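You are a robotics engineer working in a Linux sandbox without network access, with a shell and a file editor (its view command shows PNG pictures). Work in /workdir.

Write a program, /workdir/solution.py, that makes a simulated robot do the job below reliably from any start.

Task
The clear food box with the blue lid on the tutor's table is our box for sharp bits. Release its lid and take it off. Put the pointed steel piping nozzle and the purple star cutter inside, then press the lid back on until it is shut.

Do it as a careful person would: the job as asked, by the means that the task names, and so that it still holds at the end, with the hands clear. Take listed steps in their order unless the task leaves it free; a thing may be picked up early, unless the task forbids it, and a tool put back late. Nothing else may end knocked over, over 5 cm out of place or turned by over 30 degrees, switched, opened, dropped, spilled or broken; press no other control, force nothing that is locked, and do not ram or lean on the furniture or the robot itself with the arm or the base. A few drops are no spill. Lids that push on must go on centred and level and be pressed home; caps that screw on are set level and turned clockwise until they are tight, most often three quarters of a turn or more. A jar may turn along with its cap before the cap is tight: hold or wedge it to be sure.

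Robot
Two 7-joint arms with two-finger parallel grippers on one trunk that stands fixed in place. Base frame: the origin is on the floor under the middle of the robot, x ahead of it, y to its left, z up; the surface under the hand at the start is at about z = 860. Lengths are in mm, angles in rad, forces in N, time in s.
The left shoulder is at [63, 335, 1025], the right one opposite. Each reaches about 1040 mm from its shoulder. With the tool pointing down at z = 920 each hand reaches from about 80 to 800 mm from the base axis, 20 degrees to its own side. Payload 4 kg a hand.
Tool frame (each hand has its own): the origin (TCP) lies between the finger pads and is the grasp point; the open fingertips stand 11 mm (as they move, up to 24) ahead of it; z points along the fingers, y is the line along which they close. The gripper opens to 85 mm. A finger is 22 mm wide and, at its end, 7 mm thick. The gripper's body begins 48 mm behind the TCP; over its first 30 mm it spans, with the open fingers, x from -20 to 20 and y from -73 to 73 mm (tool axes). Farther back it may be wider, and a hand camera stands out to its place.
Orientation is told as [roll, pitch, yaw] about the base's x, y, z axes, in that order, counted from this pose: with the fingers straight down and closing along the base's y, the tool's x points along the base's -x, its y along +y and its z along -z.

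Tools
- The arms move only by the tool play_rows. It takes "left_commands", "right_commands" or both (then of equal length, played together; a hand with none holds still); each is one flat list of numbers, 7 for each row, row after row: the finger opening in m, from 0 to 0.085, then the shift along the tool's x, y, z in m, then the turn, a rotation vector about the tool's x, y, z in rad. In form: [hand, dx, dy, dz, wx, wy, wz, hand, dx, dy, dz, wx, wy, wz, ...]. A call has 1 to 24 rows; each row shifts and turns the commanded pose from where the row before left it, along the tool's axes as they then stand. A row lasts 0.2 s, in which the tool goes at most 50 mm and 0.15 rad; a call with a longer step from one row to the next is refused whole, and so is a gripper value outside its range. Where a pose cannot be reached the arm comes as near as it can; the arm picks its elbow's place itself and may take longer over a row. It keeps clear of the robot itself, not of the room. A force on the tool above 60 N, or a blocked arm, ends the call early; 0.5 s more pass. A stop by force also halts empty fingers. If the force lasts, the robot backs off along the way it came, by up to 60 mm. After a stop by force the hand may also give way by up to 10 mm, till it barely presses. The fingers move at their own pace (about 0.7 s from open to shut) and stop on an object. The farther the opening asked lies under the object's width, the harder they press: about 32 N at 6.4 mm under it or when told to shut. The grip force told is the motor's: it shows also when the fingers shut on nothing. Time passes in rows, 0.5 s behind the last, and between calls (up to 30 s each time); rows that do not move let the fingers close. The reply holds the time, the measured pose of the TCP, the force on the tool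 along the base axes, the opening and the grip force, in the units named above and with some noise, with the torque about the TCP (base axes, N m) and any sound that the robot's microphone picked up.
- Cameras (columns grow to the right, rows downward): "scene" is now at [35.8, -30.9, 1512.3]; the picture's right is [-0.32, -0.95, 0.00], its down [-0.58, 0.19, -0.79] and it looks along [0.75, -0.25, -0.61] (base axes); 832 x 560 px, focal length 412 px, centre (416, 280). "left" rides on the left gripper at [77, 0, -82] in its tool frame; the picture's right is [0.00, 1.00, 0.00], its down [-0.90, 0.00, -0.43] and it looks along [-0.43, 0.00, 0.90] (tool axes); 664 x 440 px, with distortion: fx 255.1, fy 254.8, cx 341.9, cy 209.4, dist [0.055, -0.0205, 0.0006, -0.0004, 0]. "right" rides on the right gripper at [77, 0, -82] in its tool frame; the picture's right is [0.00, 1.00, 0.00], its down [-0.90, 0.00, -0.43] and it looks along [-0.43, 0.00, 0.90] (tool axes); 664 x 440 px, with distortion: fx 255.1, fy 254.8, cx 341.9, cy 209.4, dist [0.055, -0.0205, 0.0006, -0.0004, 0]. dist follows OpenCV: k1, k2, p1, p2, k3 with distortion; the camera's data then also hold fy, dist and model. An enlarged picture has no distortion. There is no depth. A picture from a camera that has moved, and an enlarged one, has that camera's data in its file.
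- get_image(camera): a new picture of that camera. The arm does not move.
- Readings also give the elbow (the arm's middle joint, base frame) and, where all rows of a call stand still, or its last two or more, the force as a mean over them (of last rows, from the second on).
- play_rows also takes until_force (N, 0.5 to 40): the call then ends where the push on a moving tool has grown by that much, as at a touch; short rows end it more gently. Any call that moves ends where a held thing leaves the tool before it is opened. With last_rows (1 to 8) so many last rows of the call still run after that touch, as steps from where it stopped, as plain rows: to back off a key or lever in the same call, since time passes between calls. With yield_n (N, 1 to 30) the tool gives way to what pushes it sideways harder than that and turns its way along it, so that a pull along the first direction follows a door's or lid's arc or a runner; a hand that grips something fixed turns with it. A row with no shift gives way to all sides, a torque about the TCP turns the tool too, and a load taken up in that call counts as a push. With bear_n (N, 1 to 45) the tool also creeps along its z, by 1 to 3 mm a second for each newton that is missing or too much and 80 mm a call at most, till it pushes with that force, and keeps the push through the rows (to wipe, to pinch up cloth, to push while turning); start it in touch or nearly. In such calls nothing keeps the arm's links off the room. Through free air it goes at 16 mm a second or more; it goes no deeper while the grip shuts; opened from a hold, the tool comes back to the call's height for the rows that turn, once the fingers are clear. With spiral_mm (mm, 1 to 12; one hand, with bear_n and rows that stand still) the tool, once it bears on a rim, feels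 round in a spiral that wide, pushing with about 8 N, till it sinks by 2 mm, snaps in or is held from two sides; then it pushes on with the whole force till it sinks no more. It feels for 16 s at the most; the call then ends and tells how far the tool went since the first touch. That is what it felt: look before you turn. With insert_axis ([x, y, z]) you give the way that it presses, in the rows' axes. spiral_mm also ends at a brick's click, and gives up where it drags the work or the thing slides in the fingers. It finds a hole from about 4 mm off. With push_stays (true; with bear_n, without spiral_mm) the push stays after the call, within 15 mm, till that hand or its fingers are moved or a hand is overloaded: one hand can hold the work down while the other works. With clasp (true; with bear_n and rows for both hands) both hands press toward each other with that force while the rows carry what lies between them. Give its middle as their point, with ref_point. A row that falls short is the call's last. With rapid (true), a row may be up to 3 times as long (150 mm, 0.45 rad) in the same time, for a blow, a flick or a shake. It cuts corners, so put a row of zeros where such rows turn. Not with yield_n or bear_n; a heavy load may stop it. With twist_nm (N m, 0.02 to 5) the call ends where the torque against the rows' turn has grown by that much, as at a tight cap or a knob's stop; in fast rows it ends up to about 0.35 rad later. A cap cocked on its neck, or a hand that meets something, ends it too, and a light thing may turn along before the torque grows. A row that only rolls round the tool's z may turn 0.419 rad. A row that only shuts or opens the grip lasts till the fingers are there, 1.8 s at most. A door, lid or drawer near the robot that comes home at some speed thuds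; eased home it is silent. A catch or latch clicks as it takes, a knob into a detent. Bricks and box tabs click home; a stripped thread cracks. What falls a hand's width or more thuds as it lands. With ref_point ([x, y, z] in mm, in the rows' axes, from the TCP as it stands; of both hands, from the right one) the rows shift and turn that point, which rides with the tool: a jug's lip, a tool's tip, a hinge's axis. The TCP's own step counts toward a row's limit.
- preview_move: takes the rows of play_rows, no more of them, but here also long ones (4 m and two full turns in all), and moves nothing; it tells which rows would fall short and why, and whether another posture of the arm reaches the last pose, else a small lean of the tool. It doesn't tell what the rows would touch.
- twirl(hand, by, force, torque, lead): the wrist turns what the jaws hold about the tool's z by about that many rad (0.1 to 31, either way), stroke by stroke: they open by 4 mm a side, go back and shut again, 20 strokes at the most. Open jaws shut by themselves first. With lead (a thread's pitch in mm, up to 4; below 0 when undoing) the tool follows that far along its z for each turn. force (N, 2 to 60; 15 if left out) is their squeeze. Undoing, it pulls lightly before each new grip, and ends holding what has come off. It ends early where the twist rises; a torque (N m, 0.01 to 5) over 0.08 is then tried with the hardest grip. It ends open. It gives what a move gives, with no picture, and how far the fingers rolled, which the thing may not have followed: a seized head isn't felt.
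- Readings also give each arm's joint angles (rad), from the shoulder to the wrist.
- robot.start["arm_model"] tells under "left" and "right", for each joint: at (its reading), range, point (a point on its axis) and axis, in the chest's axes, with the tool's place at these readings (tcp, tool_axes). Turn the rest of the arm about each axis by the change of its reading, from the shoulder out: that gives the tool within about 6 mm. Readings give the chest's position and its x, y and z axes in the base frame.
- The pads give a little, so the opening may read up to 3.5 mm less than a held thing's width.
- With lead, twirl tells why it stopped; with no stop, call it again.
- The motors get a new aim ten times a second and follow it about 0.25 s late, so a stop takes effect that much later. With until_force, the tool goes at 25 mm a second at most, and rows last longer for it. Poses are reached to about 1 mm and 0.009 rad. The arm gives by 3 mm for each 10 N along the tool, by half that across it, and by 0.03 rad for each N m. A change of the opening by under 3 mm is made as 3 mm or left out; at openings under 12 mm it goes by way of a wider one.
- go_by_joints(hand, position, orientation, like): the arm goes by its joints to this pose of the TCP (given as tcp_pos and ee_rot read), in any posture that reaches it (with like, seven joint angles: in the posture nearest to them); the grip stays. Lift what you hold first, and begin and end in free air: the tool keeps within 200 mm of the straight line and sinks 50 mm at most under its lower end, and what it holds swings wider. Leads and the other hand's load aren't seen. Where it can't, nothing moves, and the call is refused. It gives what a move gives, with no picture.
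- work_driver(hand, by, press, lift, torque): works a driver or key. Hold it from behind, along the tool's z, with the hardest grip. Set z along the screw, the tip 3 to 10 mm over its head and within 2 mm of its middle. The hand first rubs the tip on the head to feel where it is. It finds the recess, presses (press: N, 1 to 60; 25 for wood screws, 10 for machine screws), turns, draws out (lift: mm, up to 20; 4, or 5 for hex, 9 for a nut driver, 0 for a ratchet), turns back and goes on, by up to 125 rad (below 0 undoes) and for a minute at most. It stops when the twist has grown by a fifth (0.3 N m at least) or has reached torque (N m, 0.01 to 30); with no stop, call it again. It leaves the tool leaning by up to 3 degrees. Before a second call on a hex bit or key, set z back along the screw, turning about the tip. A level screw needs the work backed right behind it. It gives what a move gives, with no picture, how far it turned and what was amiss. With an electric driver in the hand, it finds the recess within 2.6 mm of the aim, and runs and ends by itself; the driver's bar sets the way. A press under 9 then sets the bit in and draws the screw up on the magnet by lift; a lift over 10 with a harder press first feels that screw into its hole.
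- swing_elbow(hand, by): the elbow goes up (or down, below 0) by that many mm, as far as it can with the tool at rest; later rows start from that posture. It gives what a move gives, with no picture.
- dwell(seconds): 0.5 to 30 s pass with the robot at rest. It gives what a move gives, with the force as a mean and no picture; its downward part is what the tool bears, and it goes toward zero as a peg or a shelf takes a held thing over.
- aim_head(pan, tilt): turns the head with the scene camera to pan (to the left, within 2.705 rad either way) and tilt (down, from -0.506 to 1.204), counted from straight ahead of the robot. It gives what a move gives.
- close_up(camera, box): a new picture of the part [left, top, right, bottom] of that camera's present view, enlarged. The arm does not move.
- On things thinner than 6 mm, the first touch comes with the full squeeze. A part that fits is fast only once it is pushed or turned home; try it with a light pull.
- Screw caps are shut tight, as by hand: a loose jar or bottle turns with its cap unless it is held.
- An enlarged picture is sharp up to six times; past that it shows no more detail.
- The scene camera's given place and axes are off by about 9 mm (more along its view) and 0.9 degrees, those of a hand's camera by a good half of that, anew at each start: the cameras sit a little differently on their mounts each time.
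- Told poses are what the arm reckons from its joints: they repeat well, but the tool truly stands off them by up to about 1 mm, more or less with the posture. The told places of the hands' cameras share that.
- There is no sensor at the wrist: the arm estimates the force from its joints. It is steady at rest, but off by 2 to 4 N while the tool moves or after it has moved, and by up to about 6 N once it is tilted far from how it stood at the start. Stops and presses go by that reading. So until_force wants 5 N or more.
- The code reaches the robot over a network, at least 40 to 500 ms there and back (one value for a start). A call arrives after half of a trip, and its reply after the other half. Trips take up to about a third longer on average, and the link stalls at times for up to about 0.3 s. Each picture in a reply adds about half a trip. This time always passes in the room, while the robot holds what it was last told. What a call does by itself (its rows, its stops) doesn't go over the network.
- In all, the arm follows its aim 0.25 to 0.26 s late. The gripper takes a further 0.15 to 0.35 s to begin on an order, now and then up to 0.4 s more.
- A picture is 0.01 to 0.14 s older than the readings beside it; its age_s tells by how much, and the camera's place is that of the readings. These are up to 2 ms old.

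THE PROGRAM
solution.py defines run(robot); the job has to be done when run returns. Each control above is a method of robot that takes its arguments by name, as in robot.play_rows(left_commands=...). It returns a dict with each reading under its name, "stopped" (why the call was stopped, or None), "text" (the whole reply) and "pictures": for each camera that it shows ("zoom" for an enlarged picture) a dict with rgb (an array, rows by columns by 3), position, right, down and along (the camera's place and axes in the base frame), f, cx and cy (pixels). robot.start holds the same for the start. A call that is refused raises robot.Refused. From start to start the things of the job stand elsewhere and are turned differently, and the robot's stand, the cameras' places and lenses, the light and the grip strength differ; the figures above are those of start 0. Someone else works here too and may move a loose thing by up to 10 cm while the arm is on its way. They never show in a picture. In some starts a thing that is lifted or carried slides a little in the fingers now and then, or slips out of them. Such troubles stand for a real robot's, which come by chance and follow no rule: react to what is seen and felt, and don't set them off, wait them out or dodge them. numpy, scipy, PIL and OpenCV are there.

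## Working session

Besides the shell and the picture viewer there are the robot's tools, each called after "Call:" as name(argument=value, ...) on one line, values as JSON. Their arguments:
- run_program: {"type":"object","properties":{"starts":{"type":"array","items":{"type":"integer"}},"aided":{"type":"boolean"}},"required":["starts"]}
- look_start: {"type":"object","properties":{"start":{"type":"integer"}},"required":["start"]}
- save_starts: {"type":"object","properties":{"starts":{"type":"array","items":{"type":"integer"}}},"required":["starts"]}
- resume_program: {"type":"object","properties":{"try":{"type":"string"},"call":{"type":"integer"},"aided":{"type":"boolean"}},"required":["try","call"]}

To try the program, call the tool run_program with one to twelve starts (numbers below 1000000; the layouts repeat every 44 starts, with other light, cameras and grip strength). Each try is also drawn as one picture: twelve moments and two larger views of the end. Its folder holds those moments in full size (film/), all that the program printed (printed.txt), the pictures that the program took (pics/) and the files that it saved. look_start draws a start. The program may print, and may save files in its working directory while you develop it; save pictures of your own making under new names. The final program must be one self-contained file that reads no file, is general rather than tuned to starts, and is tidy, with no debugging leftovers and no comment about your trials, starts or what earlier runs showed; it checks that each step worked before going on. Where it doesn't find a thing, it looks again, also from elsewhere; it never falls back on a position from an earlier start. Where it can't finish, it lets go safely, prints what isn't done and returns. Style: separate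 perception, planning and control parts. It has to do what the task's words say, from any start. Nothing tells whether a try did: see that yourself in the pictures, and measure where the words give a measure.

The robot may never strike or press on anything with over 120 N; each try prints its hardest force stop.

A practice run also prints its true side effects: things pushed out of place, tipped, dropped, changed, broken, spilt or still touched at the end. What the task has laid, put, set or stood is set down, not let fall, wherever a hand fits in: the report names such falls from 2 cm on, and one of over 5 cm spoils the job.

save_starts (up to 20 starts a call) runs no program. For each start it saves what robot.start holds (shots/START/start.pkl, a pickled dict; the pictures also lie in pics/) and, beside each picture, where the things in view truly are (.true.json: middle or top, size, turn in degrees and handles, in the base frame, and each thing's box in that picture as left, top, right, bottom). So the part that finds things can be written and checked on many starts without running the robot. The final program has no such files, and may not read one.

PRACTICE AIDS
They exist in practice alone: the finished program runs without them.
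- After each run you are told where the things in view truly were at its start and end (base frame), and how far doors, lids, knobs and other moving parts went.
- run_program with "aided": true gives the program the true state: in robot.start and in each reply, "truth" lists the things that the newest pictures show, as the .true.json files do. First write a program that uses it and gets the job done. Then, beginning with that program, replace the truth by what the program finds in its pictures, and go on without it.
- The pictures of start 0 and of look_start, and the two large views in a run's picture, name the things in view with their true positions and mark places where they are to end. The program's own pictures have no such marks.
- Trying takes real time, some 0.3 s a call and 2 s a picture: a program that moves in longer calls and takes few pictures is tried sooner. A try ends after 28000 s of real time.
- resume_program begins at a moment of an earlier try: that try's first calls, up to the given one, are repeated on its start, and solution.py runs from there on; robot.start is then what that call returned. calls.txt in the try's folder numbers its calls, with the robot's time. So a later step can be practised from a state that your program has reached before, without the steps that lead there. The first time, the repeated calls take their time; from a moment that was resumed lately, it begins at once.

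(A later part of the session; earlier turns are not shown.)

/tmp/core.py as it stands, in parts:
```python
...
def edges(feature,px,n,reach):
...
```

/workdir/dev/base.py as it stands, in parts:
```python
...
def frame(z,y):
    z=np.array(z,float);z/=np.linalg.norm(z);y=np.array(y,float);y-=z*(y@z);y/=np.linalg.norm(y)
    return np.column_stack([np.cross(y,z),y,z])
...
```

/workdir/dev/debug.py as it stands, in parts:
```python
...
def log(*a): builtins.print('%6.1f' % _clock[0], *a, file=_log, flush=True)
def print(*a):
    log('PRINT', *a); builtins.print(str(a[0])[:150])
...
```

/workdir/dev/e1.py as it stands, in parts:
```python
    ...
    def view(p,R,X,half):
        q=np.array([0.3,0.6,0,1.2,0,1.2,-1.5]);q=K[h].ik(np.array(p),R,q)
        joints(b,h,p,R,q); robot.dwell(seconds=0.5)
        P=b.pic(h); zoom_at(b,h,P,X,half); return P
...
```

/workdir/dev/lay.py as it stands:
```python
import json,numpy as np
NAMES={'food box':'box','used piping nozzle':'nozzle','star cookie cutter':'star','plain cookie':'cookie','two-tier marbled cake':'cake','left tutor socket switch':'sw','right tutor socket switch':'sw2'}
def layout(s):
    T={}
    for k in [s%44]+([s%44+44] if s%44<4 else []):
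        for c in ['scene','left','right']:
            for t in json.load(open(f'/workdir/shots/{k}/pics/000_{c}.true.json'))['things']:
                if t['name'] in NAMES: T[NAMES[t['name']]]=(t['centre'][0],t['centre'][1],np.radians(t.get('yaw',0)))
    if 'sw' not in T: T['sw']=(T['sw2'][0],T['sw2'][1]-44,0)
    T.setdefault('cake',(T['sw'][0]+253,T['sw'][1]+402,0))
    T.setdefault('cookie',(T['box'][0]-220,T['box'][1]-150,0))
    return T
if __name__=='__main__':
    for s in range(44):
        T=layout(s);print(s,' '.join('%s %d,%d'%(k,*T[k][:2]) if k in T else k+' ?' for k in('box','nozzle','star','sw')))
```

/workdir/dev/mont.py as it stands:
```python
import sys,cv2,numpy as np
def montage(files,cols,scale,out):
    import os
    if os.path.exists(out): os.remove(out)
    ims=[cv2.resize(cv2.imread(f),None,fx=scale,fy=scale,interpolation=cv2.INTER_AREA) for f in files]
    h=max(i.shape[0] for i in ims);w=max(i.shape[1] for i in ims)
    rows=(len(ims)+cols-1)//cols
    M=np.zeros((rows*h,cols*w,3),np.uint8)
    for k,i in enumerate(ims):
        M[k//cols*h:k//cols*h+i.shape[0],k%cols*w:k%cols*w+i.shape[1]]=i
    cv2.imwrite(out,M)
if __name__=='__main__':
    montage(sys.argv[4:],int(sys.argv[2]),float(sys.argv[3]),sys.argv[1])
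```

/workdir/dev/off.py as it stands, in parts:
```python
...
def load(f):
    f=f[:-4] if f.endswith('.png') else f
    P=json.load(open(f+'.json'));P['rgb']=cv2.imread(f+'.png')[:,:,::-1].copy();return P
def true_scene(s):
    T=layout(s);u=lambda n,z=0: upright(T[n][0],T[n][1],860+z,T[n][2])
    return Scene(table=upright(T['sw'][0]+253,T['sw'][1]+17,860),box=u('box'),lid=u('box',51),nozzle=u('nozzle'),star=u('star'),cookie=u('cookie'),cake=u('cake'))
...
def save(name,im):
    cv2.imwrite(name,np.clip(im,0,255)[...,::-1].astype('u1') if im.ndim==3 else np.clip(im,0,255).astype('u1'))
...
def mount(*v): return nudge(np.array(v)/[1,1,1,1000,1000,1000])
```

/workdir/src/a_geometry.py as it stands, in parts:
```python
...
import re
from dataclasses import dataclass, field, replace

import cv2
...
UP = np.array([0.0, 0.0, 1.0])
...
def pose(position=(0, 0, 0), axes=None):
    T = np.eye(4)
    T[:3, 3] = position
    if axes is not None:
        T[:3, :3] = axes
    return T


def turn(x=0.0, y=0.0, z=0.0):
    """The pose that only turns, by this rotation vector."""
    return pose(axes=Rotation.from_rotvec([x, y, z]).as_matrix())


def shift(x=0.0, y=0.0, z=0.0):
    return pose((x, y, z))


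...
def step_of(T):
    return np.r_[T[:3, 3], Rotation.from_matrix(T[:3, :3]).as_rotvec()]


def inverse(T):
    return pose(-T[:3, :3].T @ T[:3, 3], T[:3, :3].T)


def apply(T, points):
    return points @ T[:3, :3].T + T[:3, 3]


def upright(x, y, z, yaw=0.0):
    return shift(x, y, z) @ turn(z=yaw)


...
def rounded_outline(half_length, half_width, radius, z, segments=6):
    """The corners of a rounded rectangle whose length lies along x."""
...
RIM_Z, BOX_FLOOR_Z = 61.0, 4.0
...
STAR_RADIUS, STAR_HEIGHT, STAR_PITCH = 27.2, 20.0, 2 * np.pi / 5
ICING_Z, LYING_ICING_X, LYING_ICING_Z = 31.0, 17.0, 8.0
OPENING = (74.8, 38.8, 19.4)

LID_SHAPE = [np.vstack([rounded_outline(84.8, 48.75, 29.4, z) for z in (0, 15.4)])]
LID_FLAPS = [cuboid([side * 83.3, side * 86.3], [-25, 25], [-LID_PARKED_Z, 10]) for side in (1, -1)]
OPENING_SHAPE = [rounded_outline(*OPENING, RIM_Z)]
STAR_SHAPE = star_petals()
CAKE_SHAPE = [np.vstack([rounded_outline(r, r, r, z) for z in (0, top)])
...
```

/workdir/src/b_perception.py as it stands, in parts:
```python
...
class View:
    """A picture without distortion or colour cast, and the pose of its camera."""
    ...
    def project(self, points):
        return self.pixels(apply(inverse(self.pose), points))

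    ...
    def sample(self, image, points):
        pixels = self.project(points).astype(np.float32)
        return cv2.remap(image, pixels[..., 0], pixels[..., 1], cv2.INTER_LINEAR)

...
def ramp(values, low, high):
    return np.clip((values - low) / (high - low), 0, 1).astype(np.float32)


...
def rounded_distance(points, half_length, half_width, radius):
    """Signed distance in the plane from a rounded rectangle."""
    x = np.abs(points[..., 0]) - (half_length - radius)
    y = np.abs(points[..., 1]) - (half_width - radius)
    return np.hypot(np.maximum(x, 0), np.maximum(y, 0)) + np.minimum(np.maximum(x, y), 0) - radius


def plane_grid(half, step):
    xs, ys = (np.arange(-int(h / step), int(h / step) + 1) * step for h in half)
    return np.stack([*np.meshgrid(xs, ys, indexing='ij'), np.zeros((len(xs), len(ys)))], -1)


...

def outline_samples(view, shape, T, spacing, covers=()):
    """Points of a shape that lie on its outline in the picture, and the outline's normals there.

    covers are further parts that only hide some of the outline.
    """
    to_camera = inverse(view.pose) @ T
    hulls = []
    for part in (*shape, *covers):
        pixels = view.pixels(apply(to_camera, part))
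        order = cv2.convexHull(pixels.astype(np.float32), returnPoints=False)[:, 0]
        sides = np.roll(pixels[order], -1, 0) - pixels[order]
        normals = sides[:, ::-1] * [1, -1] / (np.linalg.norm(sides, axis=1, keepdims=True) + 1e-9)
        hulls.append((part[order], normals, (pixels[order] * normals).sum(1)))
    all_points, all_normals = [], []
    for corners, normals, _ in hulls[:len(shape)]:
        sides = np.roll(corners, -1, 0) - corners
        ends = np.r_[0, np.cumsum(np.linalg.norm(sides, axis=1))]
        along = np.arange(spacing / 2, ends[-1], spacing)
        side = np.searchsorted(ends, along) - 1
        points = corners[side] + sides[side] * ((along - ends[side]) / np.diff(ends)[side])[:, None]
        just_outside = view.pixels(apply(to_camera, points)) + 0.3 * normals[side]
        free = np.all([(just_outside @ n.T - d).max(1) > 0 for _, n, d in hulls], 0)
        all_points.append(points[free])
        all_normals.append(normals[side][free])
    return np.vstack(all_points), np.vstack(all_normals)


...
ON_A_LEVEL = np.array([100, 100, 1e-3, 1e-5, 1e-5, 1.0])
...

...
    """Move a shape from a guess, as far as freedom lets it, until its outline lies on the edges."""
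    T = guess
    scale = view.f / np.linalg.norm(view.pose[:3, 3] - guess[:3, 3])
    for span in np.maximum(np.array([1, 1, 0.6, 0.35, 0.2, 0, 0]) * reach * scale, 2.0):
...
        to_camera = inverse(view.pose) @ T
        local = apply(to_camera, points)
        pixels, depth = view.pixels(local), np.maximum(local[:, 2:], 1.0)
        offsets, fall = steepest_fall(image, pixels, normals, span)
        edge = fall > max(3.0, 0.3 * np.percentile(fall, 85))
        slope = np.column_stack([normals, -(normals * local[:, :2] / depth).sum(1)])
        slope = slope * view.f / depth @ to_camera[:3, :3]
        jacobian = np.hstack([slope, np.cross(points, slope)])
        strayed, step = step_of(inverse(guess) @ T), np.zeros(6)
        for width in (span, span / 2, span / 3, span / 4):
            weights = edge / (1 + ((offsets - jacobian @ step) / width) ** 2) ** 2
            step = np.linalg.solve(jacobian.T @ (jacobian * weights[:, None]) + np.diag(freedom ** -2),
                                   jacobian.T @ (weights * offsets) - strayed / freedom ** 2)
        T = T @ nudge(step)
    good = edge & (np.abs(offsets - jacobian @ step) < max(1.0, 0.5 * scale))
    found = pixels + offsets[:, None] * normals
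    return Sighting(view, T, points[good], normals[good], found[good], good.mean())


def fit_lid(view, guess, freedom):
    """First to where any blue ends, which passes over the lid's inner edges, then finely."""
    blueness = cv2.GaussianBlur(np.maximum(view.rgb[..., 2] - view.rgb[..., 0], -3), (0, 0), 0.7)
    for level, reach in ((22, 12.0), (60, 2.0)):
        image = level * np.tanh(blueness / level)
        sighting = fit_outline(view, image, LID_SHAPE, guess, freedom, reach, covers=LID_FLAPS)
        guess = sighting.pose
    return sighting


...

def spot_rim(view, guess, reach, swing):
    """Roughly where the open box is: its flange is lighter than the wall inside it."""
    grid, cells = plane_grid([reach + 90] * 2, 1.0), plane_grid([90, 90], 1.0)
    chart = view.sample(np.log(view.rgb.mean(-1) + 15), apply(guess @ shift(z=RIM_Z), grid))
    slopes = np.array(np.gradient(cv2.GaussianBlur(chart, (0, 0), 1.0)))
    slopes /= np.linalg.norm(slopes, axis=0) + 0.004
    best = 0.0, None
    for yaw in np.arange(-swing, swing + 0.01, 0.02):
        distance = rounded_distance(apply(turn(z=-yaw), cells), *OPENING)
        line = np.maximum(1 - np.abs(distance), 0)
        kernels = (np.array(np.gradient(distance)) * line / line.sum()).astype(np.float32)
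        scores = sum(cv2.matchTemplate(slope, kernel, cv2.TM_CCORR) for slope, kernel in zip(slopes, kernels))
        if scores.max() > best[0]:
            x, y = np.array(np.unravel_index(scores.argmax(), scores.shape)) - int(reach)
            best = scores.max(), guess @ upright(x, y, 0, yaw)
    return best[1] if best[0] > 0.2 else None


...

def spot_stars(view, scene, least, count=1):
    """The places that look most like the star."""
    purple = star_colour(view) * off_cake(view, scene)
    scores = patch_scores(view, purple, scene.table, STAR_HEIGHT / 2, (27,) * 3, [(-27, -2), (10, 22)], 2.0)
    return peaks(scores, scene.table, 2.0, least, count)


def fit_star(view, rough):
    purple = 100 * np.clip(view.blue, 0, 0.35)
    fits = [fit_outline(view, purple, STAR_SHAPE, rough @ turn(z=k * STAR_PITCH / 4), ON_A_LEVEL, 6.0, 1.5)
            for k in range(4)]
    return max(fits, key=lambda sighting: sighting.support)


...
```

```bash
cd /workdir; grep -v go_b runs/020_start6/log.txt | cut -c1-200 | awk '/= *mount/ || f; /survey #7[0-9]/{f=1}' | head -95; ls runs/020_start6/pics | grep png | sed -n '40,80p' | tr '\n' ' '
```

```text
  41.0  =  mount [ 4.5  2.  -0.8  6.4 -1.4 -3. ] (629.6 29.0 911.0 y89.9 t0.0) misfit 0.27 [1.0, 1.0, 1.0, 0.96] ([630.0, 28.0, 919.0], 90.0, 0, 41)
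  66.3  =  mount [ 1.9 -4.8 -0.1 10.6  4.2 -1.6] (629.8 26.9 911.0 y89.9 t0.0) misfit 0.25 [1.0, 1.0, 1.0, 1.0] ([630.0, 28.0, 919.0], 90.0, 0, 66)
  70.9  =  mount [ 7.2  2.3  7.1 10.5 -6.2  7.8] (629.8 26.9 911.0 y89.9 t0.0) misfit 0.46 [1.0] ([630.0, 28.0, 919.0], 90.0, 0, 66)
 147.1       fit lid [0.82, 0.69, 1.0, 1.0]
 147.1  =  lid scene (705.3 -163.3 870.0 y-90.9 t0.0)  truth ([706.0, -161.0, 878.0], 89.0, 0, 140)
 147.1       fit box [0.58, 0.99, 0.44]
 147.1  =  box scene (617.0 26.2 860.0 y89.7 t0.0)  truth ([629.0, 29.0, 890.0], 90.0, 0, 147)
 147.1  =  nozzle scene (723.6 201.0 860.0 y0.0 t0.0)  truth ([728.0, 204.0, 881.0], -17.0, 0, 147)
 147.1       fit star [0.53, 0.17, 0.53, 0.53]
 147.1  =  star scene (470.5 -372.7 860.0 y50.1 t0.0)  truth ([472.0, -373.0, 870.0], -94.0, 0, 147)
 147.1 >> put_in nozzle #78
 153.9    #79 play l 1  [358.1, 579.7, 1221.0] [0.003, 0.144, -2.442] F [0.6, -1.5, -0.7] gap 38.2  
 158.8  -  plan left cost 1.6 (616.7 -23.8 864.0 y-90.3 t0.0) [0.14, 0.81, -0.0, 0.77, -0.08, 1.43, 0.56] [0.13, 0.81, -0.04, 0.77, -0.04, 1.43, 0.55]
 158.8  =  nozzle left (728.6 203.8 860.0 y0.0 t0.0)  truth ([728.0, 204.0, 881.0], -17.0, 0, 159)
 161.2    #84 play l 4  [720.1, 210.7, 955.6] [-0.002, 0.15, 2.445] F [-0.8, -1.3, 0.1] gap 38.2  
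 161.2       icing [727.2 205.6 879.9] 0.0
 161.2  =  nozzle left (729.7 203.1 860.0 y0.0 t0.0)  truth ([728.0, 204.0, 881.0], -17.0, 0, 161)
 162.8    #87 play l 1  [721.3, 211.3, 956.2] [0.003, 0.155, 2.447] F [-0.8, -1.3, -0.3] gap 38.2  
 165.7    #88 play l 11 {'until_force': 8.0} [725.8, 204.9, 905.2] [0.002, 0.15, 2.438] F [0.4, -0.1, 0.0] gap 38.2  
 167.2    #89 play l 1  [726.0, 204.9, 905.6] [0.002, 0.15, 2.438] F [0.3, -0.1, 0.2] gap 14.0  
 169.1    #90 play l 6  [727.9, 205.2, 989.8] [0.002, 0.148, 2.438] F [0.2, -0.4, -0.5] gap 14.0  
 173.2    #91 play l 17  [618.1, -21.1, 989.0] [-0.003, 0.147, 1.574] F [-1.0, -0.4, -0.6] gap 14.0  
 173.2       fit box [0.1]
 173.2  =  box left False  truth ([629.0, 29.0, 890.0], 90.0, 0, 173)
 173.2       fit box [0.29]
 173.2  =  box scene (583.1 29.3 860.0 y89.5 t0.0)  truth ([629.0, 29.0, 890.0], 90.0, 0, 173)
 176.6    #97 play l 1  [618.1, -20.9, 990.3] [-0.003, 0.148, 1.574] F [-1.0, -0.5, -0.5] gap 14.0  
 178.1    #98 play l 3  [582.4, -17.1, 989.7] [0.005, 0.147, 1.559] F [1.1, 0.4, -0.2] gap 14.0  
 178.1       fit box [0.09]
 178.1  =  box left False  truth ([629.0, 29.0, 890.0], 90.0, 0, 178)
 178.1       fit box [0.46]
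 178.1  =  box scene (617.0 26.1 860.0 y89.6 t0.0)  truth ([629.0, 29.0, 890.0], 90.0, 0, 178)
 181.7    #104 play l 1  [582.4, -17.3, 990.7] [0.005, 0.147, 1.559] F [0.0, 0.6, 0.2] gap 14.0  
 183.0    #105 play l 3  [616.2, -20.0, 988.8] [-0.002, 0.155, 1.565] F [-1.7, -0.2, -0.2] gap 14.0  
 183.0       fit box [0.1]
 183.0  =  box left False  truth ([629.0, 29.0, 890.0], 90.0, 0, 183)
 183.0       fit box [0.44]
 183.0  =  box scene (617.0 26.1 860.0 y89.6 t0.0)  truth ([629.0, 29.0, 890.0], 90.0, 0, 183)
 183.0 >> set_down nozzle #110
 186.2    #111 play l 1  [617.7, -19.8, 990.4] [-0.004, 0.145, 1.565] F [-0.2, -0.2, -0.4] gap 14.0  
 187.1    #112 play l 1  [616.5, -20.9, 990.1] [0.005, 0.147, 1.567] F [-0.1, -0.1, 0.0] gap 14.0  
 190.6    #113 play l 14 {'until_force': 5.0} [616.6, -19.5, 922.6] [-0.002, 0.154, 1.565] F [-0.3, -0.7, -0.5] gap 14.0  
 193.3    #114 play l 10 {'until_force': 5.0} [616.5, -20.5, 909.6] [-0.004, 0.154, 1.565] F [-0.3, -0.2, 1.3] gap 14.0  
 194.6    #115 play l 1  [616.4, -20.6, 908.5] [-0.002, 0.154, 1.557] F [-0.7, -0.5, -0.4] gap 19.4  
 198.9    #116 play l 18  [616.0, -20.8, 994.5] [-0.003, 0.146, 1.565] F [0.1, -0.4, -0.2] gap 19.4  
 198.9  =  nozzle left (613.7 -25.1 864.0 y0.0 t0.0)  truth ([614.0, -23.0, 885.0], -69.0, 0, 199)
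 205.2 >> survey #120
 205.2       fit lid [1.0, 1.0]
 205.2  =  lid scene (705.3 -163.4 870.0 y-90.9 t0.0)  truth ([706.0, -161.0, 878.0], 89.0, 0, 199)
 205.2       fit box [0.58, 0.98, 0.3]
 205.2  =  box scene (581.4 28.3 860.0 y87.7 t0.0)  truth ([627.0, 27.0, 890.0], 88.0, 0, 205)
 205.2       fit star [0.54, 0.18, 0.55, 0.56]
 205.2  =  star scene (470.5 -372.7 860.0 y50.1 t0.0)  truth ([472.0, -373.0, 870.0], -94.0, 0, 205)
 205.2 >> put_in star #125
 212.2    #126 play r 1  [358.1, -579.5, 1221.0] [-0.001, 0.14, 2.44] F [0.1, -0.4, 0.8] gap 70.6  
 214.8  -  plan right cost 1.3 (586.4 28.1 864.0 y177.7 t0.0) [-0.11, 0.28, 0.0, 1.71, 0.0, 1.15, 0.36] [-0.13, 0.28, -0.02, 1.71, 0.01, 1.14, 0.35]
 214.8       fit star [0.48, 0.47, 0.48, 0.48]
 214.8  =  star right (471.1 -372.9 860.0 y50.2 t0.0)  truth ([472.0, -373.0, 870.0], -94.0, 0, 215)
 217.1    #130 play r 4  [462.4, -375.3, 941.0] [0.002, 0.002, -2.895] F [1.6, -0.6, 0.0] gap 70.6  
 217.1       fit star [0.48, 0.45, 0.49, 0.48]
 217.1  =  star right (471.1 -372.9 860.0 y49.8 t0.0)  truth ([472.0, -373.0, 870.0], -94.0, 0, 217)
 218.8    #133 play r 1  [463.5, -375.2, 939.9] [0.0, -0.006, -2.896] F [1.3, -0.2, 0.1] gap 70.6  
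 221.6    #134 play r 10 {'until_force': 8.0} [463.3, -375.1, 889.8] [-0.007, 0.004, -2.904] F [0.7, -1.4, 0.2] gap 70.6  
 223.4    #135 play r 1  [463.2, -375.0, 890.0] [-0.007, 0.004, -2.904] F [0.7, -1.5, 0.3] gap 52.6  
 225.3    #136 play r 6  [462.8, -374.7, 974.6] [0.0, -0.005, -2.904] F [0.4, -0.5, 0.0] gap 52.6  
 229.0    #137 play r 24  [525.9, -154.1, 973.8] [0.009, -0.002, -3.049] F [-0.2, 1.2, 0.8] gap 40.7 STOP stopped in row 16 (right hand): the held thing left the tool; the commanded pose is now th 
 229.0 PRINT Trouble: the right hand was stopped (stopped in row 16 (right hand): the held thing left the tool; the commanded pose is now the measured one).
 229.0 >> let_go #137
 232.4    #138 play r 24 {'until_force': 5.0} [526.5, -154.2, 917.4] [0.007, -0.002, -3.049] F [-0.5, -0.2, 3.2] gap 0.0 STOP stopped in row 13 (right hand): the force on the tool changed by as much a
 232.4 PRINT Trouble while letting go: the right hand lost what it held.
 236.0 >> survey #139
 236.0       fit lid [1.0, 1.0]
 236.0  =  lid scene (705.3 -163.3 870.0 y-90.9 t0.0)  truth ([706.0, -161.0, 878.0], 89.0, 0, 232)
 236.0       fit box [0.58, 0.99, 0.15]
 236.0  =  box scene False  truth ([627.0, 27.0, 890.0], 88.0, 0, 236)
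 236.0       fit star [0.16, 0.17, 0.14, 0.14]
 236.0  =  star scene False  truth ([523.0, -180.0, 883.0], -50.0, 90, 236)
 236.0 >> search box #144
 241.3    #145 play l 1  [358.2, 579.0, 1220.8] [0.002, 0.139, -2.442] F [0.1, -0.3, -0.8] gap 85.3  
 246.8  -  plan left cost 0.2 None [0.76, 0.34, -0.0, 1.57, 0.35, 0.95, -0.92] [0.74, 0.34, -0.03, 1.57, 0.37, 0.95, -0.93]
 246.8       fit box [0.25]
 246.8  =  box left False  truth ([627.0, 27.0, 890.0], 88.0, 0, 247)
 249.7  -  plan left cost 0.0 None [0.59, 0.49, 0.0, 1.34, 0.28, 0.98, -0.71] [0.58, 0.49, -0.03, 1.34, 0.3, 0.98, -0.72]
 249.7       fit box [0.59]
 249.7  =  box left (628.0 28.4 860.0 y87.9 t0.0)  truth ([627.0, 27.0, 890.0], 88.0, 0, 250)
 249.7 >> search star #152
 258.0    #155 play r 1  [358.3, -579.2, 1221.2] [-0.002, 0.141, 2.442] F [0.7, -0.4, -0.2] gap 85.3  
 261.0  -  plan right cost 0.2 None [-0.16, -0.04, -0.0, 1.95, -0.05, 0.97, 0.18] [-0.37, -0.03, -0.21, 1.94, -0.06, 0.97, 0.19]
 261.0       fit star [0.14, 0.05, 0.11, 0.11]
 261.0  =  star right False  truth ([523.0, -180.0, 883.0], -50.0, 90, 261)
 265.8  -  plan right cost 0.2 None [0.74, 0.64, -0.0, 1.08, 0.31, 1.12, -0.83] [0.72, 0.65, -0.03, 1.07, 0.33, 1.14, -0.83]
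 265.8       fit star [0.16, 0.27, 0.19, 0.12]
 265.8  =  star right False  truth ([523.0, -180.0, 883.0], -50.0, 90, 266)
 281.8  -  plan left cost 0.4 None [0.45, 0.6, 0.0, 1.27, 0.6, 1.28, -1.67] [0.45, 0.6, 0.01, 1.26, 0.59, 1.29, -1.67]
 281.8       fit star []
104_left.png 105_zoom.png 112_left.png 113_zoom.png 114_scene.png 115_zoom.png 116_zoom.png 119_left.png 120_zoom.png 121_scene.png 122_zoom.png 123_zoom.png 126_left.png 127_zoom.png 128_scene.png 129_zoom.png 130_zoom.png 138_left.png 139_zoom.png 143_scene.png 144_zoom.png 145_zoom.png 146_zoom.png 147_zoom.png 150_right.png 151_zoom.png 154_right.png 155_zoom.png 164_scene.png 165_zoom.png 166_zoom.png 167_zoom.png 168_zoom.png 172_left.png 173_zoom.png 176_left.png 177_zoom.png 182_right.png 183_zoom.png 186_right.png 187_zoom.png 
```

```bash
cd /workdir; P=runs/020_start6/pics; ls $P | grep png | sed -n '30,40p' | tr '\n' ' '; python dev/mont.py /tmp/m.png 3 0.75 $P/143_*.png $P/145_*.png $P/146_*.png $P/112_left.png $P/138_left.png $P/172_left.png $P/168_zoom.png $P/182_right.png $P/187_zoom.png
```

```text
065_zoom.png 079_left.png 091_scene.png 092_zoom.png 093_zoom.png 094_zoom.png 095_zoom.png 096_zoom.png 101_left.png 102_zoom.png 104_left.png 
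```

View /tmp/m.png

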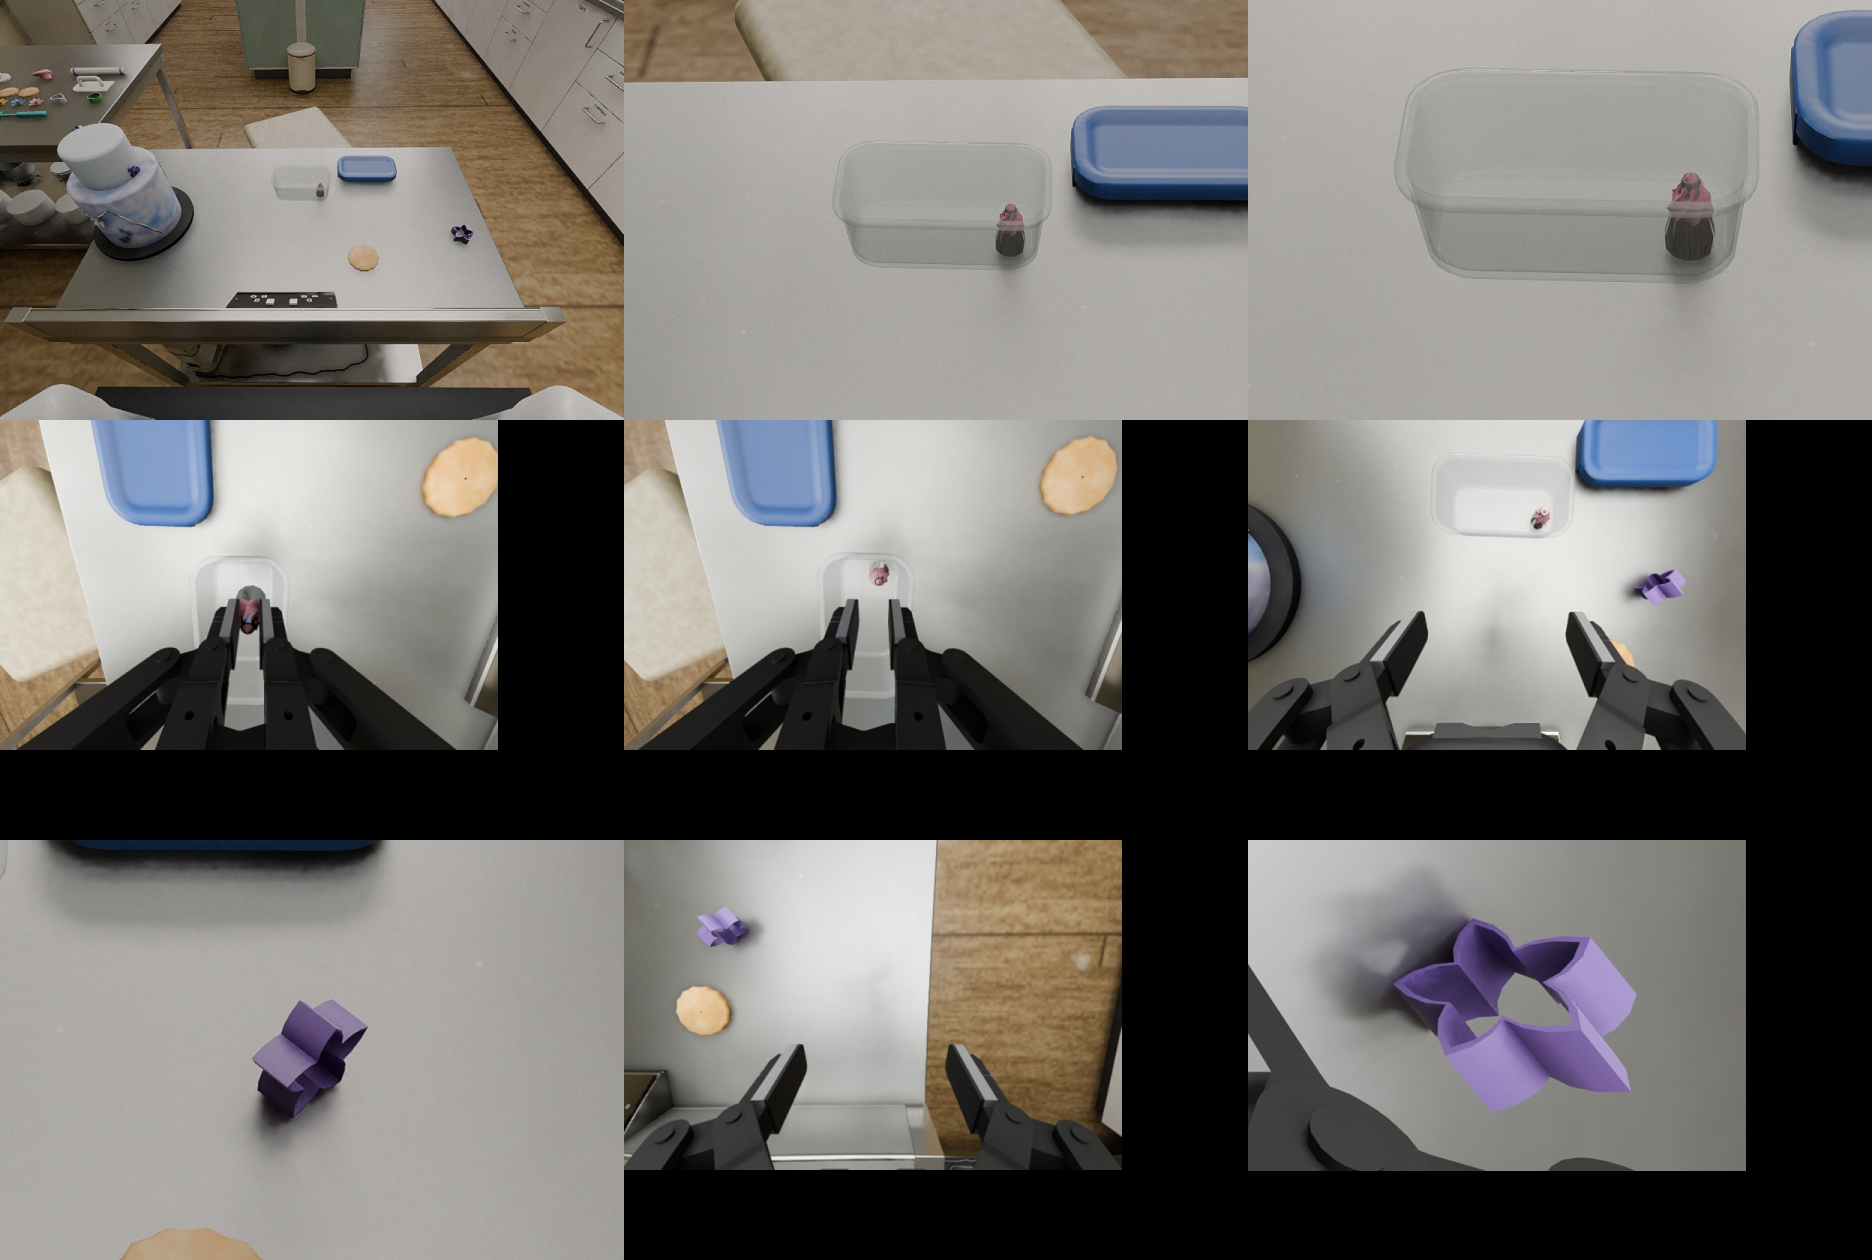

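```bash
cd /workdir; cat > /tmp/t2.py <<'E'
exec(open('/workdir/dev/off.py').read())
S=true_scene(6);P='/workdir/runs/020_start6/pics/'
MS=mount(7.2,2.3,7.1,10.5,-6.2,7.8);ML=mount(4.5,2,-0.8,6.4,-1.4,-3);ims=[]
for n,M,B in (('094_zoom',MS,upright(629,27.5,860,np.pi/2)),('173_zoom',ML,upright(628,28.4,860,1.535)),('177_zoom',ML,upright(628,28.4,860,1.535))):
    v=View('x',load(P+n),M,S.table)
    g=plane_grid((92,88),0.25);im=v.sample(v.rgb,apply(B@shift(y=20,z=61),g)).mean(-1);im=cv2.GaussianBlur(im,(0,0),1.2)
    im=128+12*(im-cv2.GaussianBlur(im,(0,0),14))
    for off in (0,-6.2):
        d=rounded_distance(g+[0,20,0],81,45,25.6)-off;im[(abs(d)<0.14)&((g[...,0]//2+g[...,1]//2)%8==0)]=255
    ims.append(im)
save('/tmp/m.png',np.hstack(ims))
E
python /tmp/t2.py
```

```text
(no output)
```

View /tmp/m.png

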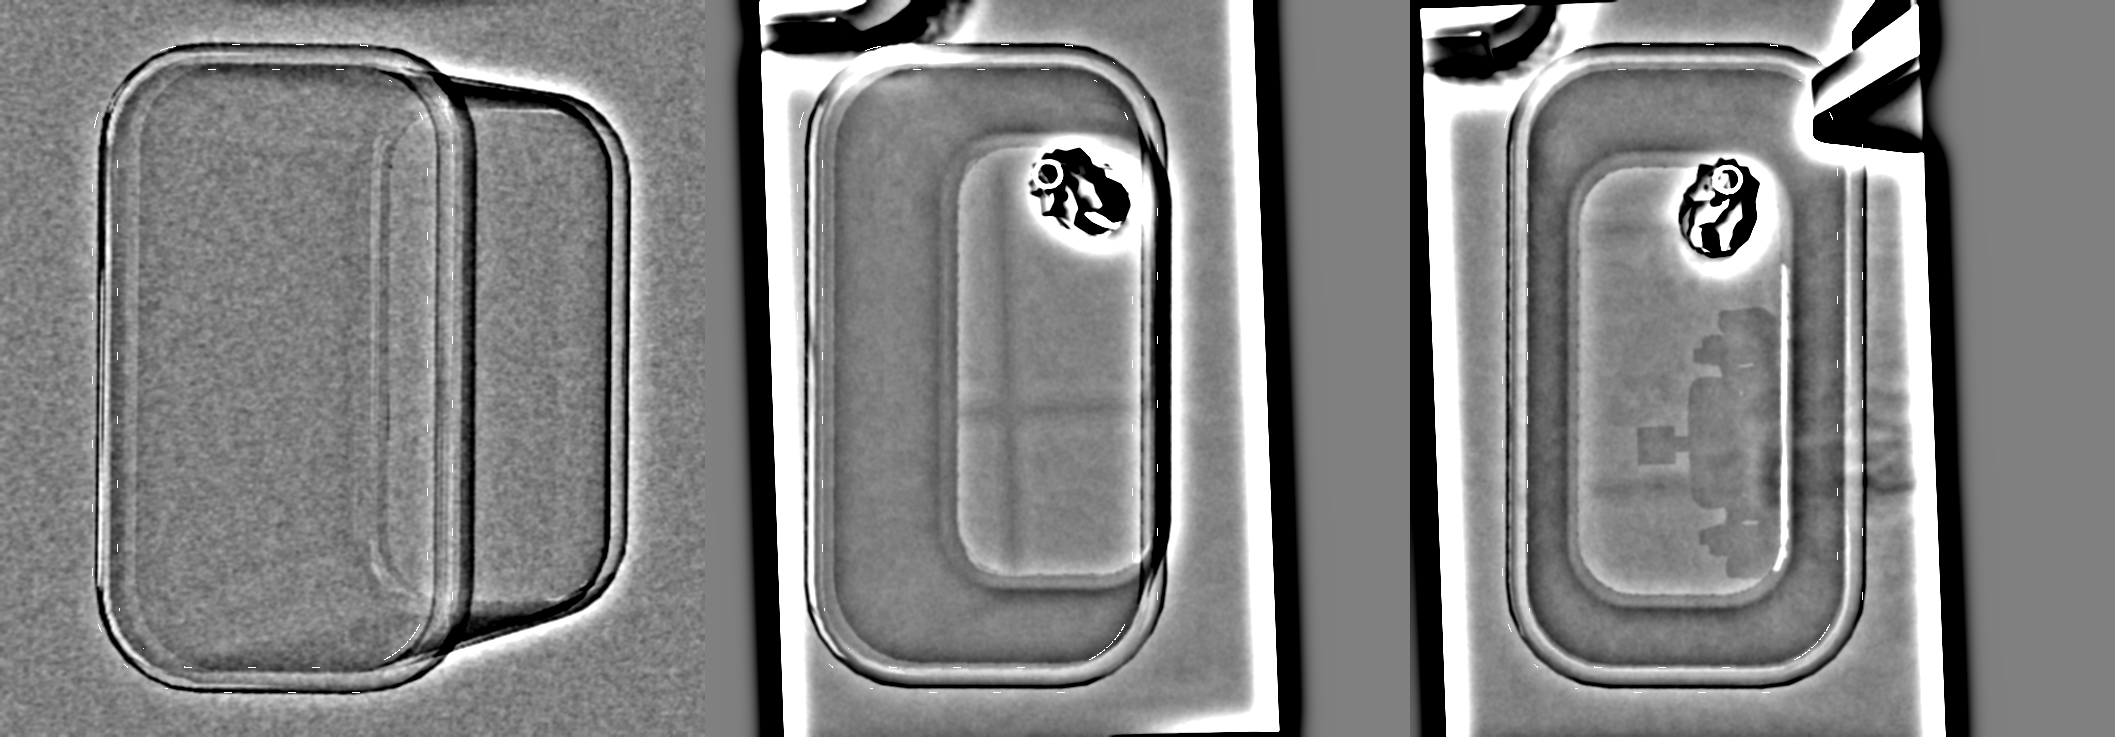

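```bash
cd /workdir; python - <<'E'
g=open('src/a_geometry.py').read()
g=g.replace("OPENING = (74.8, 38.8, 19.4)\n","FLANGE, OPENING, BOX_BOTTOM, FLANGE_UNDER_Z = (80.8, 44.8, 25.4), (74.8, 38.8, 19.4), (69.5, 33.5, 16), 57.5\n")
g=g.replace("OPENING_SHAPE = [rounded_outline(*OPENING, RIM_Z)]\n","")
open('src/a_geometry.py','w').write(g)
s=open('src/b_perception.py').read()
s=s.replace("def fit_outline(view, image, shape, guess, freedom, reach, spacing=2.0, covers=()):\n    \"\"\"Move a shape from a guess, as far as freedom lets it, until its outline lies on the edges.\"\"\"",
"def fit_outline(view, image, samples, guess, freedom, reach):\n    \"\"\"Move a thing from a guess, as far as freedom lets it, until its outline lies on the edges.\n\n    samples gives the outline's points and normals for a pose; the image falls along the normals.\n    \"\"\"")
s=s.replace("points, normals = outline_samples(view, shape, T, spacing, covers)","points, normals = samples(T)")
s=s.replace("sighting = fit_outline(view, image, LID_SHAPE, guess, freedom, reach, covers=LID_FLAPS)","sighting = fit_outline(view, image, partial(outline_samples, view, LID_SHAPE, covers=LID_FLAPS),\n                               guess, freedom, reach)")
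s=s.replace("def outline_samples(view, shape, T, spacing, covers=()):","def outline_samples(view, shape, T, spacing=2.0, covers=()):")
s=s.replace("fit_outline(view, purple, STAR_SHAPE, rough @ turn(z=k * STAR_PITCH / 4), ON_A_LEVEL, 6.0, 1.5)","fit_outline(view, purple, partial(outline_samples, view, STAR_SHAPE), rough @ turn(z=k * STAR_PITCH / 4), ON_A_LEVEL, 6.0)")
a=s.index("def spot_rim(");b=s.index("def spot_stars(")
s=s[:a]+'''def box_edges(eye):
    """Points along the edges of the open box as seen from a place, and their outward directions.

    The picture gets lighter outwards across the flange's two edges and across the bottom's edge.
    """
    all_points, all_normals = [], []
    for outline, z_facing, z_averted in [(FLANGE, FLANGE_UNDER_Z, RIM_Z), (OPENING, RIM_Z, FLANGE_UNDER_Z),
                                         (BOX_BOTTOM, 1.0, np.nan)]:
        corners = rounded_outline(*outline, 0)
        points, sides = along_polygon(corners, 2.0)
        normals = np.cross(sides, UP)
        outward = ((eye - points) * normals).sum(1)
        points[:, 2] = np.where(outward > (0.3 * eye[2] if outline is BOX_BOTTOM else 0), z_facing, z_averted)
        all_points.append(points)
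        all_normals.append(normals)
    points, normals = np.vstack(all_points), np.vstack(all_normals)
    return points[np.isfinite(points[:, 2])], normals[np.isfinite(points[:, 2])]


def plain_lightness(view):
    """The picture's lightness, and where it is free of dark or coloured things."""
    grey = view.rgb.mean(-1)
    plain = (grey > 0.45 * np.percentile(grey, 70)) & (np.abs(view.red - view.blue) < 0.15)
    return np.log(grey + 15), cv2.erode(plain.astype(np.uint8), np.ones((7, 7))).astype(np.float32)


def spot_box(view, guess, reach, swing):
    """Roughly where the open box is, within reach and swing of a guess, and how sure that is."""
    lightness, plain = plain_lightness(view)
    grid, slopes = plane_grid([reach + 96] * 2, 1.0), {}
    for z in (RIM_Z, FLANGE_UNDER_Z, 1.0):
        places = apply(guess @ shift(z=z), grid)
        slope = np.array(np.gradient(cv2.GaussianBlur(view.sample(lightness, places), (0, 0), 0.9)))
        slopes[z] = slope * view.sample(plain, places) / (np.linalg.norm(slope, axis=0) + 0.004)
    best = guess, 0.0
    for yaw in np.arange(-swing, swing + 0.01, 0.02):
        turned = turn(z=yaw)
        points, normals = box_edges(apply(inverse(guess @ turned), view.pose[:3, 3]))
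        cells, normals = apply(turned, points)[:, :2].round().astype(int) + 96, apply(turned, normals)
        scores = 0
        for z, slope in slopes.items():
            level = points[:, 2] == z
            for axis in (0, 1):
                kernel = np.zeros((193, 193), np.float32)
                np.add.at(kernel, tuple(cells[level].T), normals[level, axis] / len(points))
                scores = scores + cv2.matchTemplate(slope[axis], kernel, cv2.TM_CCORR)
        if scores.max() > best[1]:
            x, y = np.array(np.unravel_index(scores.argmax(), scores.shape)) - reach
            best = guess @ upright(x, y, 0, yaw), scores.max()
    return best


def fit_box(view, guess):
    lightness, plain = plain_lightness(view)

    def samples(T):
        points, normals = box_edges(apply(inverse(T), view.pose[:3, 3]))
        tangents = view.project(apply(T, points + np.cross(UP, normals))) - view.project(apply(T, points))
        across = tangents[:, ::-1] * [-1, 1] / np.linalg.norm(tangents, axis=1, keepdims=True)
        return points, across

    darkness = np.where(plain > 0, -600 * cv2.GaussianBlur(lightness, (0, 0), 1.0), np.nan)
    return fit_outline(view, darkness.astype(np.float32), samples, guess, ON_A_LEVEL, 1.5)


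'''+s[b:]
s=s.replace('''        sides = np.roll(corners, -1, 0) - corners
        ends = np.r_[0, np.cumsum(np.linalg.norm(sides, axis=1))]
        along = np.arange(spacing / 2, ends[-1], spacing)
        side = np.searchsorted(ends, along) - 1
        points = corners[side] + sides[side] * ((along - ends[side]) / np.diff(ends)[side])[:, None]
''','''        points, side = along_polygon(corners, spacing)
''')
s=s.replace('''        points, sides = along_polygon(corners, 2.0)
        normals = np.cross(sides, UP)
''','''        points, side = along_polygon(corners, 2.0)
        normals = np.cross((np.roll(corners, -1, 0) - corners)[side], UP)
        normals /= np.linalg.norm(normals, axis=1, keepdims=True)
''')
s=s.replace("def outline_samples(",'''def along_polygon(corners, spacing):
    """Evenly spaced points round a polygon, and the number of the side that each lies on."""
    sides = np.roll(corners, -1, 0) - corners
    ends = np.r_[0, np.cumsum(np.linalg.norm(sides, axis=1))]
    along = np.arange(spacing / 2, ends[-1], spacing)
    side = np.searchsorted(ends, along) - 1
    return corners[side] + sides[side] * ((along - ends[side]) / np.diff(ends)[side])[:, None], side


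def outline_samples(''',1)
open('src/b_perception.py','w').write(s)
g=open('src/a_geometry.py').read().replace("from dataclasses import dataclass, field, replace\n","from dataclasses import dataclass, replace\nfrom functools import partial\n");open('src/a_geometry.py','w').write(g)
E
cat > /tmp/t4.py <<'E'
exec(open('/workdir/dev/off.py').read())
S=true_scene(6);P='/workdir/runs/020_start6/pics/'
MS=mount(7.2,2.3,7.1,10.5,-6.2,7.8);ML=mount(4.5,2,-0.8,6.4,-1.4,-3);MR=mount(1.9,-4.8,-.1,10.6,4.2,-1.6)
B1=upright(629.5,28.5,860,np.pi/2);B2=upright(627.5,27.5,860,1.535)
for n,M,B in [(n,MS,B1) for n in('091_scene','093_zoom','094_zoom','115_zoom','122_zoom')]+[(n,MS,B2) for n in('145_zoom','146_zoom')]+[(n,ML,B1) for n in ('112_left','113_zoom','119_left')]+[(n,ML,B2) for n in ('138_left','172_left','173_zoom','176_left','177_zoom')]+[('../../015_start6/pics/'+n,MR,S.box) for n in('046_right','047_zoom','050_right','054_right','055_zoom')]:
    t0=time.time();v=View('x',load(P+n),M,S.table);e=lambda T:step_of(inverse(B)@T)[[0,1,5]]*[1,1,57.3]
    r,sc=spot_box(v,B@upright(40,-30,0,0.2),120,0.6);f=fit_box(v,r)
    r2,sc2=spot_box(v,B@upright(0,200,0,0.2),120,0.6);r3,sc3=spot_box(v,B@upright(0,30,0,0),10,0.06)
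    print(n[-9:],e(r),'%.2f'%sc,'else %.2f %.2f'%(sc2,sc3),e(f.pose),'%.2f'%f.support,'%.1fs'%(time.time()-t0))
E
python /tmp/t4.py
```

```text
091_scene [-1.47  3.43  0.  ] 0.32 else 0.17 0.19 [0.6 1.2 0.2] 0.38 1.4s
093_zoom [-1.47  3.43  1.15] 0.31 else 0.19 0.18 [-1.58  2.57  0.16] 0.32 1.5s
094_zoom [-1.47  3.43  1.15] 0.32 else 0.13 0.21 [-1.47  2.42  0.46] 0.28 1.4s
115_zoom [-1.27  2.45 -1.15] 0.30 else 0.21 0.19 [-1.53  2.13 -1.02] 0.32 1.3s
122_zoom [-0.49  3.63  0.  ] 0.30 else 0.19 0.18 [-0.46  3.18 -0.43] 0.25 1.4s
145_zoom [-2.45  3.23  1.15] 0.31 else 0.21 0.22 [-2.53  2.29  0.78] 0.30 1.6s
146_zoom [-1.67  4.41  0.  ] 0.32 else 0.20 0.21 [-2.38  2.38  0.67] 0.30 1.5s
112_left [-12.86   9.28  12.61] 0.24 else 0.34 0.07 [-11.06   8.74  10.98] 0.14 1.5s
113_zoom [ 44.75 -48.42  -5.73] 0.22 else 0.07 0.05 [ 45.07 -43.1    3.01] 0.01 1.5s
119_left [-1.26 -2.65 -4.58] 0.27 else 0.31 0.12 [-0.5  -1.63 -3.42] 0.21 1.4s
138_left [-10.67  -1.5   -3.44] 0.26 else 0.35 0.08 [-10.62  -1.41  -1.99] 0.19 1.2s
172_left [1.09 0.89 0.  ] 0.41 else 0.22 0.02 [ 0.12  0.44 -0.27] 0.46 1.4s
173_zoom [1.09 0.89 0.  ] 0.40 else 0.16 0.02 [ 0.07  1.34 -0.11] 0.43 1.3s
176_left [0.11 0.69 0.  ] 0.55 else 0.21 0.05 [ 0.49 -0.04  0.05] 0.37 1.3s
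177_zoom [0.11 0.69 0.  ] 0.59 else 0.19 0.12 [ 0.16  0.33 -0.07] 0.42 1.3s
046_right [0.11 0.69 0.  ] 0.54 else 0.32 0.00 [-0.03  0.91  0.22] 0.40 1.4s
/047_zoom [-18.33   1.03   0.  ] 0.37 else 0.22 0.00 [-16.44   0.9   -0.29] 0.24 1.4s
050_right [0.11 0.69 0.  ] 0.50 else 0.32 0.00 [-0.21  0.63 -0.64] 0.44 1.3s
054_right [104.29  60.58  24.07] 0.32 else 0.28 0.16 [108.08  59.84  22.73] 0.13 1.5s
/055_zoom [-0.26 -7.55  0.  ] 0.24 else 0.23 0.19 [-0.43 -6.75 -0.35] 0.24 1.5s
```

```bash
cd /workdir; python - <<'E'
s=open('src/b_perception.py').read()
a=s.index("def box_edges(");b=s.index("def spot_stars(")
s=s[:a]+'''def line_chart(view, frame, half, step):
    """The fine lines in a level plane, as complex numbers with twice their normal's angle.

    Faint lines count as much as strong ones, and dark or coloured things do not count.
    """
    grey = view.rgb.mean(-1)
    plain = (grey > 0.4 * np.percentile(grey, 70)) & (np.abs(view.red - view.blue) < 0.15)
    plain = cv2.erode(plain.astype(np.float32), np.ones((7, 7)))
    places = apply(frame, plane_grid(half, step))
    scale = view.f / np.linalg.norm(view.pose[:3, 3] - frame[:3, 3])
    lightness = cv2.GaussianBlur(np.log(grey + 15), (0, 0), max(0.7, 0.5 * step * scale))
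    along_x, along_y = np.gradient(view.sample(lightness, places), step)
    slope = along_x + 1j * along_y
    return slope ** 2 / (np.abs(slope) ** 2 + 0.006 ** 2) * view.sample(plain, places)


def band_scores(chart, outline, width, step, yaw):
    """For each place, how well lines run along a band inside an outline, and not just outside it."""
    distance = rounded_distance(apply(turn(z=-yaw), plane_grid([92, 92], step)), *outline)
    band = ramp(distance, 1, -0.5) * ramp(distance, -width - 1, -width + 0.5)
    beyond = (distance > 2) & (distance < 6)
    along_x, along_y = np.gradient(distance, step)
    kernel = (along_x + 1j * along_y) ** 2 * (band / band.sum() - 0.5 * beyond / beyond.sum())
    return sum(cv2.matchTemplate(part(chart).astype(np.float32), part(kernel).astype(np.float32), cv2.TM_CCORR)
               for part in (np.real, np.imag))


def spot_box(view, guess, reach, swing, step):
    """The clear box within reach and swing of a guess, by the lines of its flange, and a score."""
    chart = line_chart(view, guess @ shift(z=FLANGE_Z), [reach + 92] * 2, step)
    places = plane_grid([reach] * 2, step)
    best = guess, 0.0
    for yaw in np.linspace(-swing, swing, 2 * int(swing * 50 / step) + 1):
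        scores = band_scores(chart, FLANGE, FLANGE_WIDTH, step, yaw)
        if scores.max() > best[1]:
            best = guess @ upright(*places.reshape(-1, 3)[scores.argmax()], yaw), scores.max()
    return best


'''+s[b:]
open('src/b_perception.py','w').write(s)
g=open('src/a_geometry.py').read()
import re
g=re.sub(r"FLANGE, OPENING.*\n","FLANGE, FLANGE_WIDTH, FLANGE_Z = (81.0, 45.0, 25.6), 6.5, 59.5\n",g)
open('src/a_geometry.py','w').write(g)
E
python - <<'E'
t=open('/tmp/t4.py').read()
t=t[:t.index("    r,sc=spot")]+'''    r,sc=spot_box(v,B@upright(40,-30,0,0.2),120,0.6,1.0);f,fs=spot_box(v,r,3,0.035,0.25)
    r2,sc2=spot_box(v,B@upright(0,200,0,0.2),120,0.6,1.0);r3,sc3=spot_box(v,B@upright(0,30,0,0),10,0.06,1.0)
    print(n[-9:],e(r),'%.2f'%sc,'else %.2f %.2f'%(sc2,sc3),e(f),'%.2f'%fs,'%.1fs'%(time.time()-t0))
'''
open('/tmp/t4.py','w').write(t)
E
python /tmp/t4.py
```

```text
091_scene [ 0.11  0.69 -1.15] 0.36 else 0.21 0.16 [ 0.61  0.68 -1.15] 0.34 1.8s
093_zoom [-0.87  0.49  0.  ] 0.40 else 0.18 0.17 [-0.37  0.74 -0.57] 0.38 1.9s
094_zoom [-0.69  4.61 -1.15] 0.42 else 0.21 0.17 [-0.75  1.61 -0.29] 0.31 2.0s
115_zoom [-0.69  4.61 -1.15] 0.42 else 0.19 0.16 [-0.46  3.6  -0.57] 0.38 1.7s
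122_zoom [-1.27  2.45 -3.44] 0.39 else 0.19 0.16 [-0.75  2.67 -3.44] 0.36 1.9s
145_zoom [-1.07  1.47  2.29] 0.37 else 0.18 0.17 [-1.29  0.71  0.29] 0.35 2.0s
146_zoom [-1.67  4.41  0.  ] 0.38 else 0.18 0.18 [-1.42  1.41  0.  ] 0.34 1.9s
112_left [ 0.31 -0.29 -1.15] 0.36 else 0.18 0.12 [ 0.31 -0.04 -1.15] 0.38 1.9s
113_zoom [ 2.27  0.1  -1.15] 0.17 else 0.03 0.09 [ 1.27  0.12 -0.29] 0.20 1.8s
119_left [-0.09  1.67  0.  ] 0.41 else 0.23 0.16 [-0.09  1.17  0.  ] 0.43 1.6s
138_left [0.11 0.69 0.  ] 0.33 else 0.22 0.13 [-0.14  0.44  0.  ] 0.36 1.7s
172_left [-0.29  2.65  0.  ] 0.58 else 0.25 0.20 [0.21 1.9  0.  ] 0.61 1.7s
173_zoom [-0.09  1.67  0.  ] 0.61 else 0.24 0.22 [ 0.41  1.42 -0.29] 0.65 1.6s
176_left [0.11 0.69 0.  ] 0.57 else 0.18 0.05 [0.11 0.44 0.  ] 0.60 1.6s
177_zoom [0.11 0.69 0.  ] 0.62 else 0.18 0.09 [0.36 0.44 0.  ] 0.58 1.3s
046_right [0.11 0.69 0.  ] 0.59 else 0.24 0.17 [ 0.36  0.94 -0.29] 0.61 1.4s
/047_zoom [-0.87  0.49  0.  ] 0.52 else 0.21 0.17 [-0.37  0.99 -0.29] 0.51 1.6s
050_right [-0.87  0.49  0.  ] 0.64 else 0.23 0.17 [-1.12  0.74 -0.29] 0.68 1.8s
054_right [-0.67 -0.49 -1.15] 0.68 else 0.25 0.18 [-1.17 -0.23 -1.15] 0.73 1.9s
/055_zoom [-0.87  0.49 -1.15] 0.70 else 0.21 0.23 [-0.88  0.24 -0.57] 0.71 1.6s
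```

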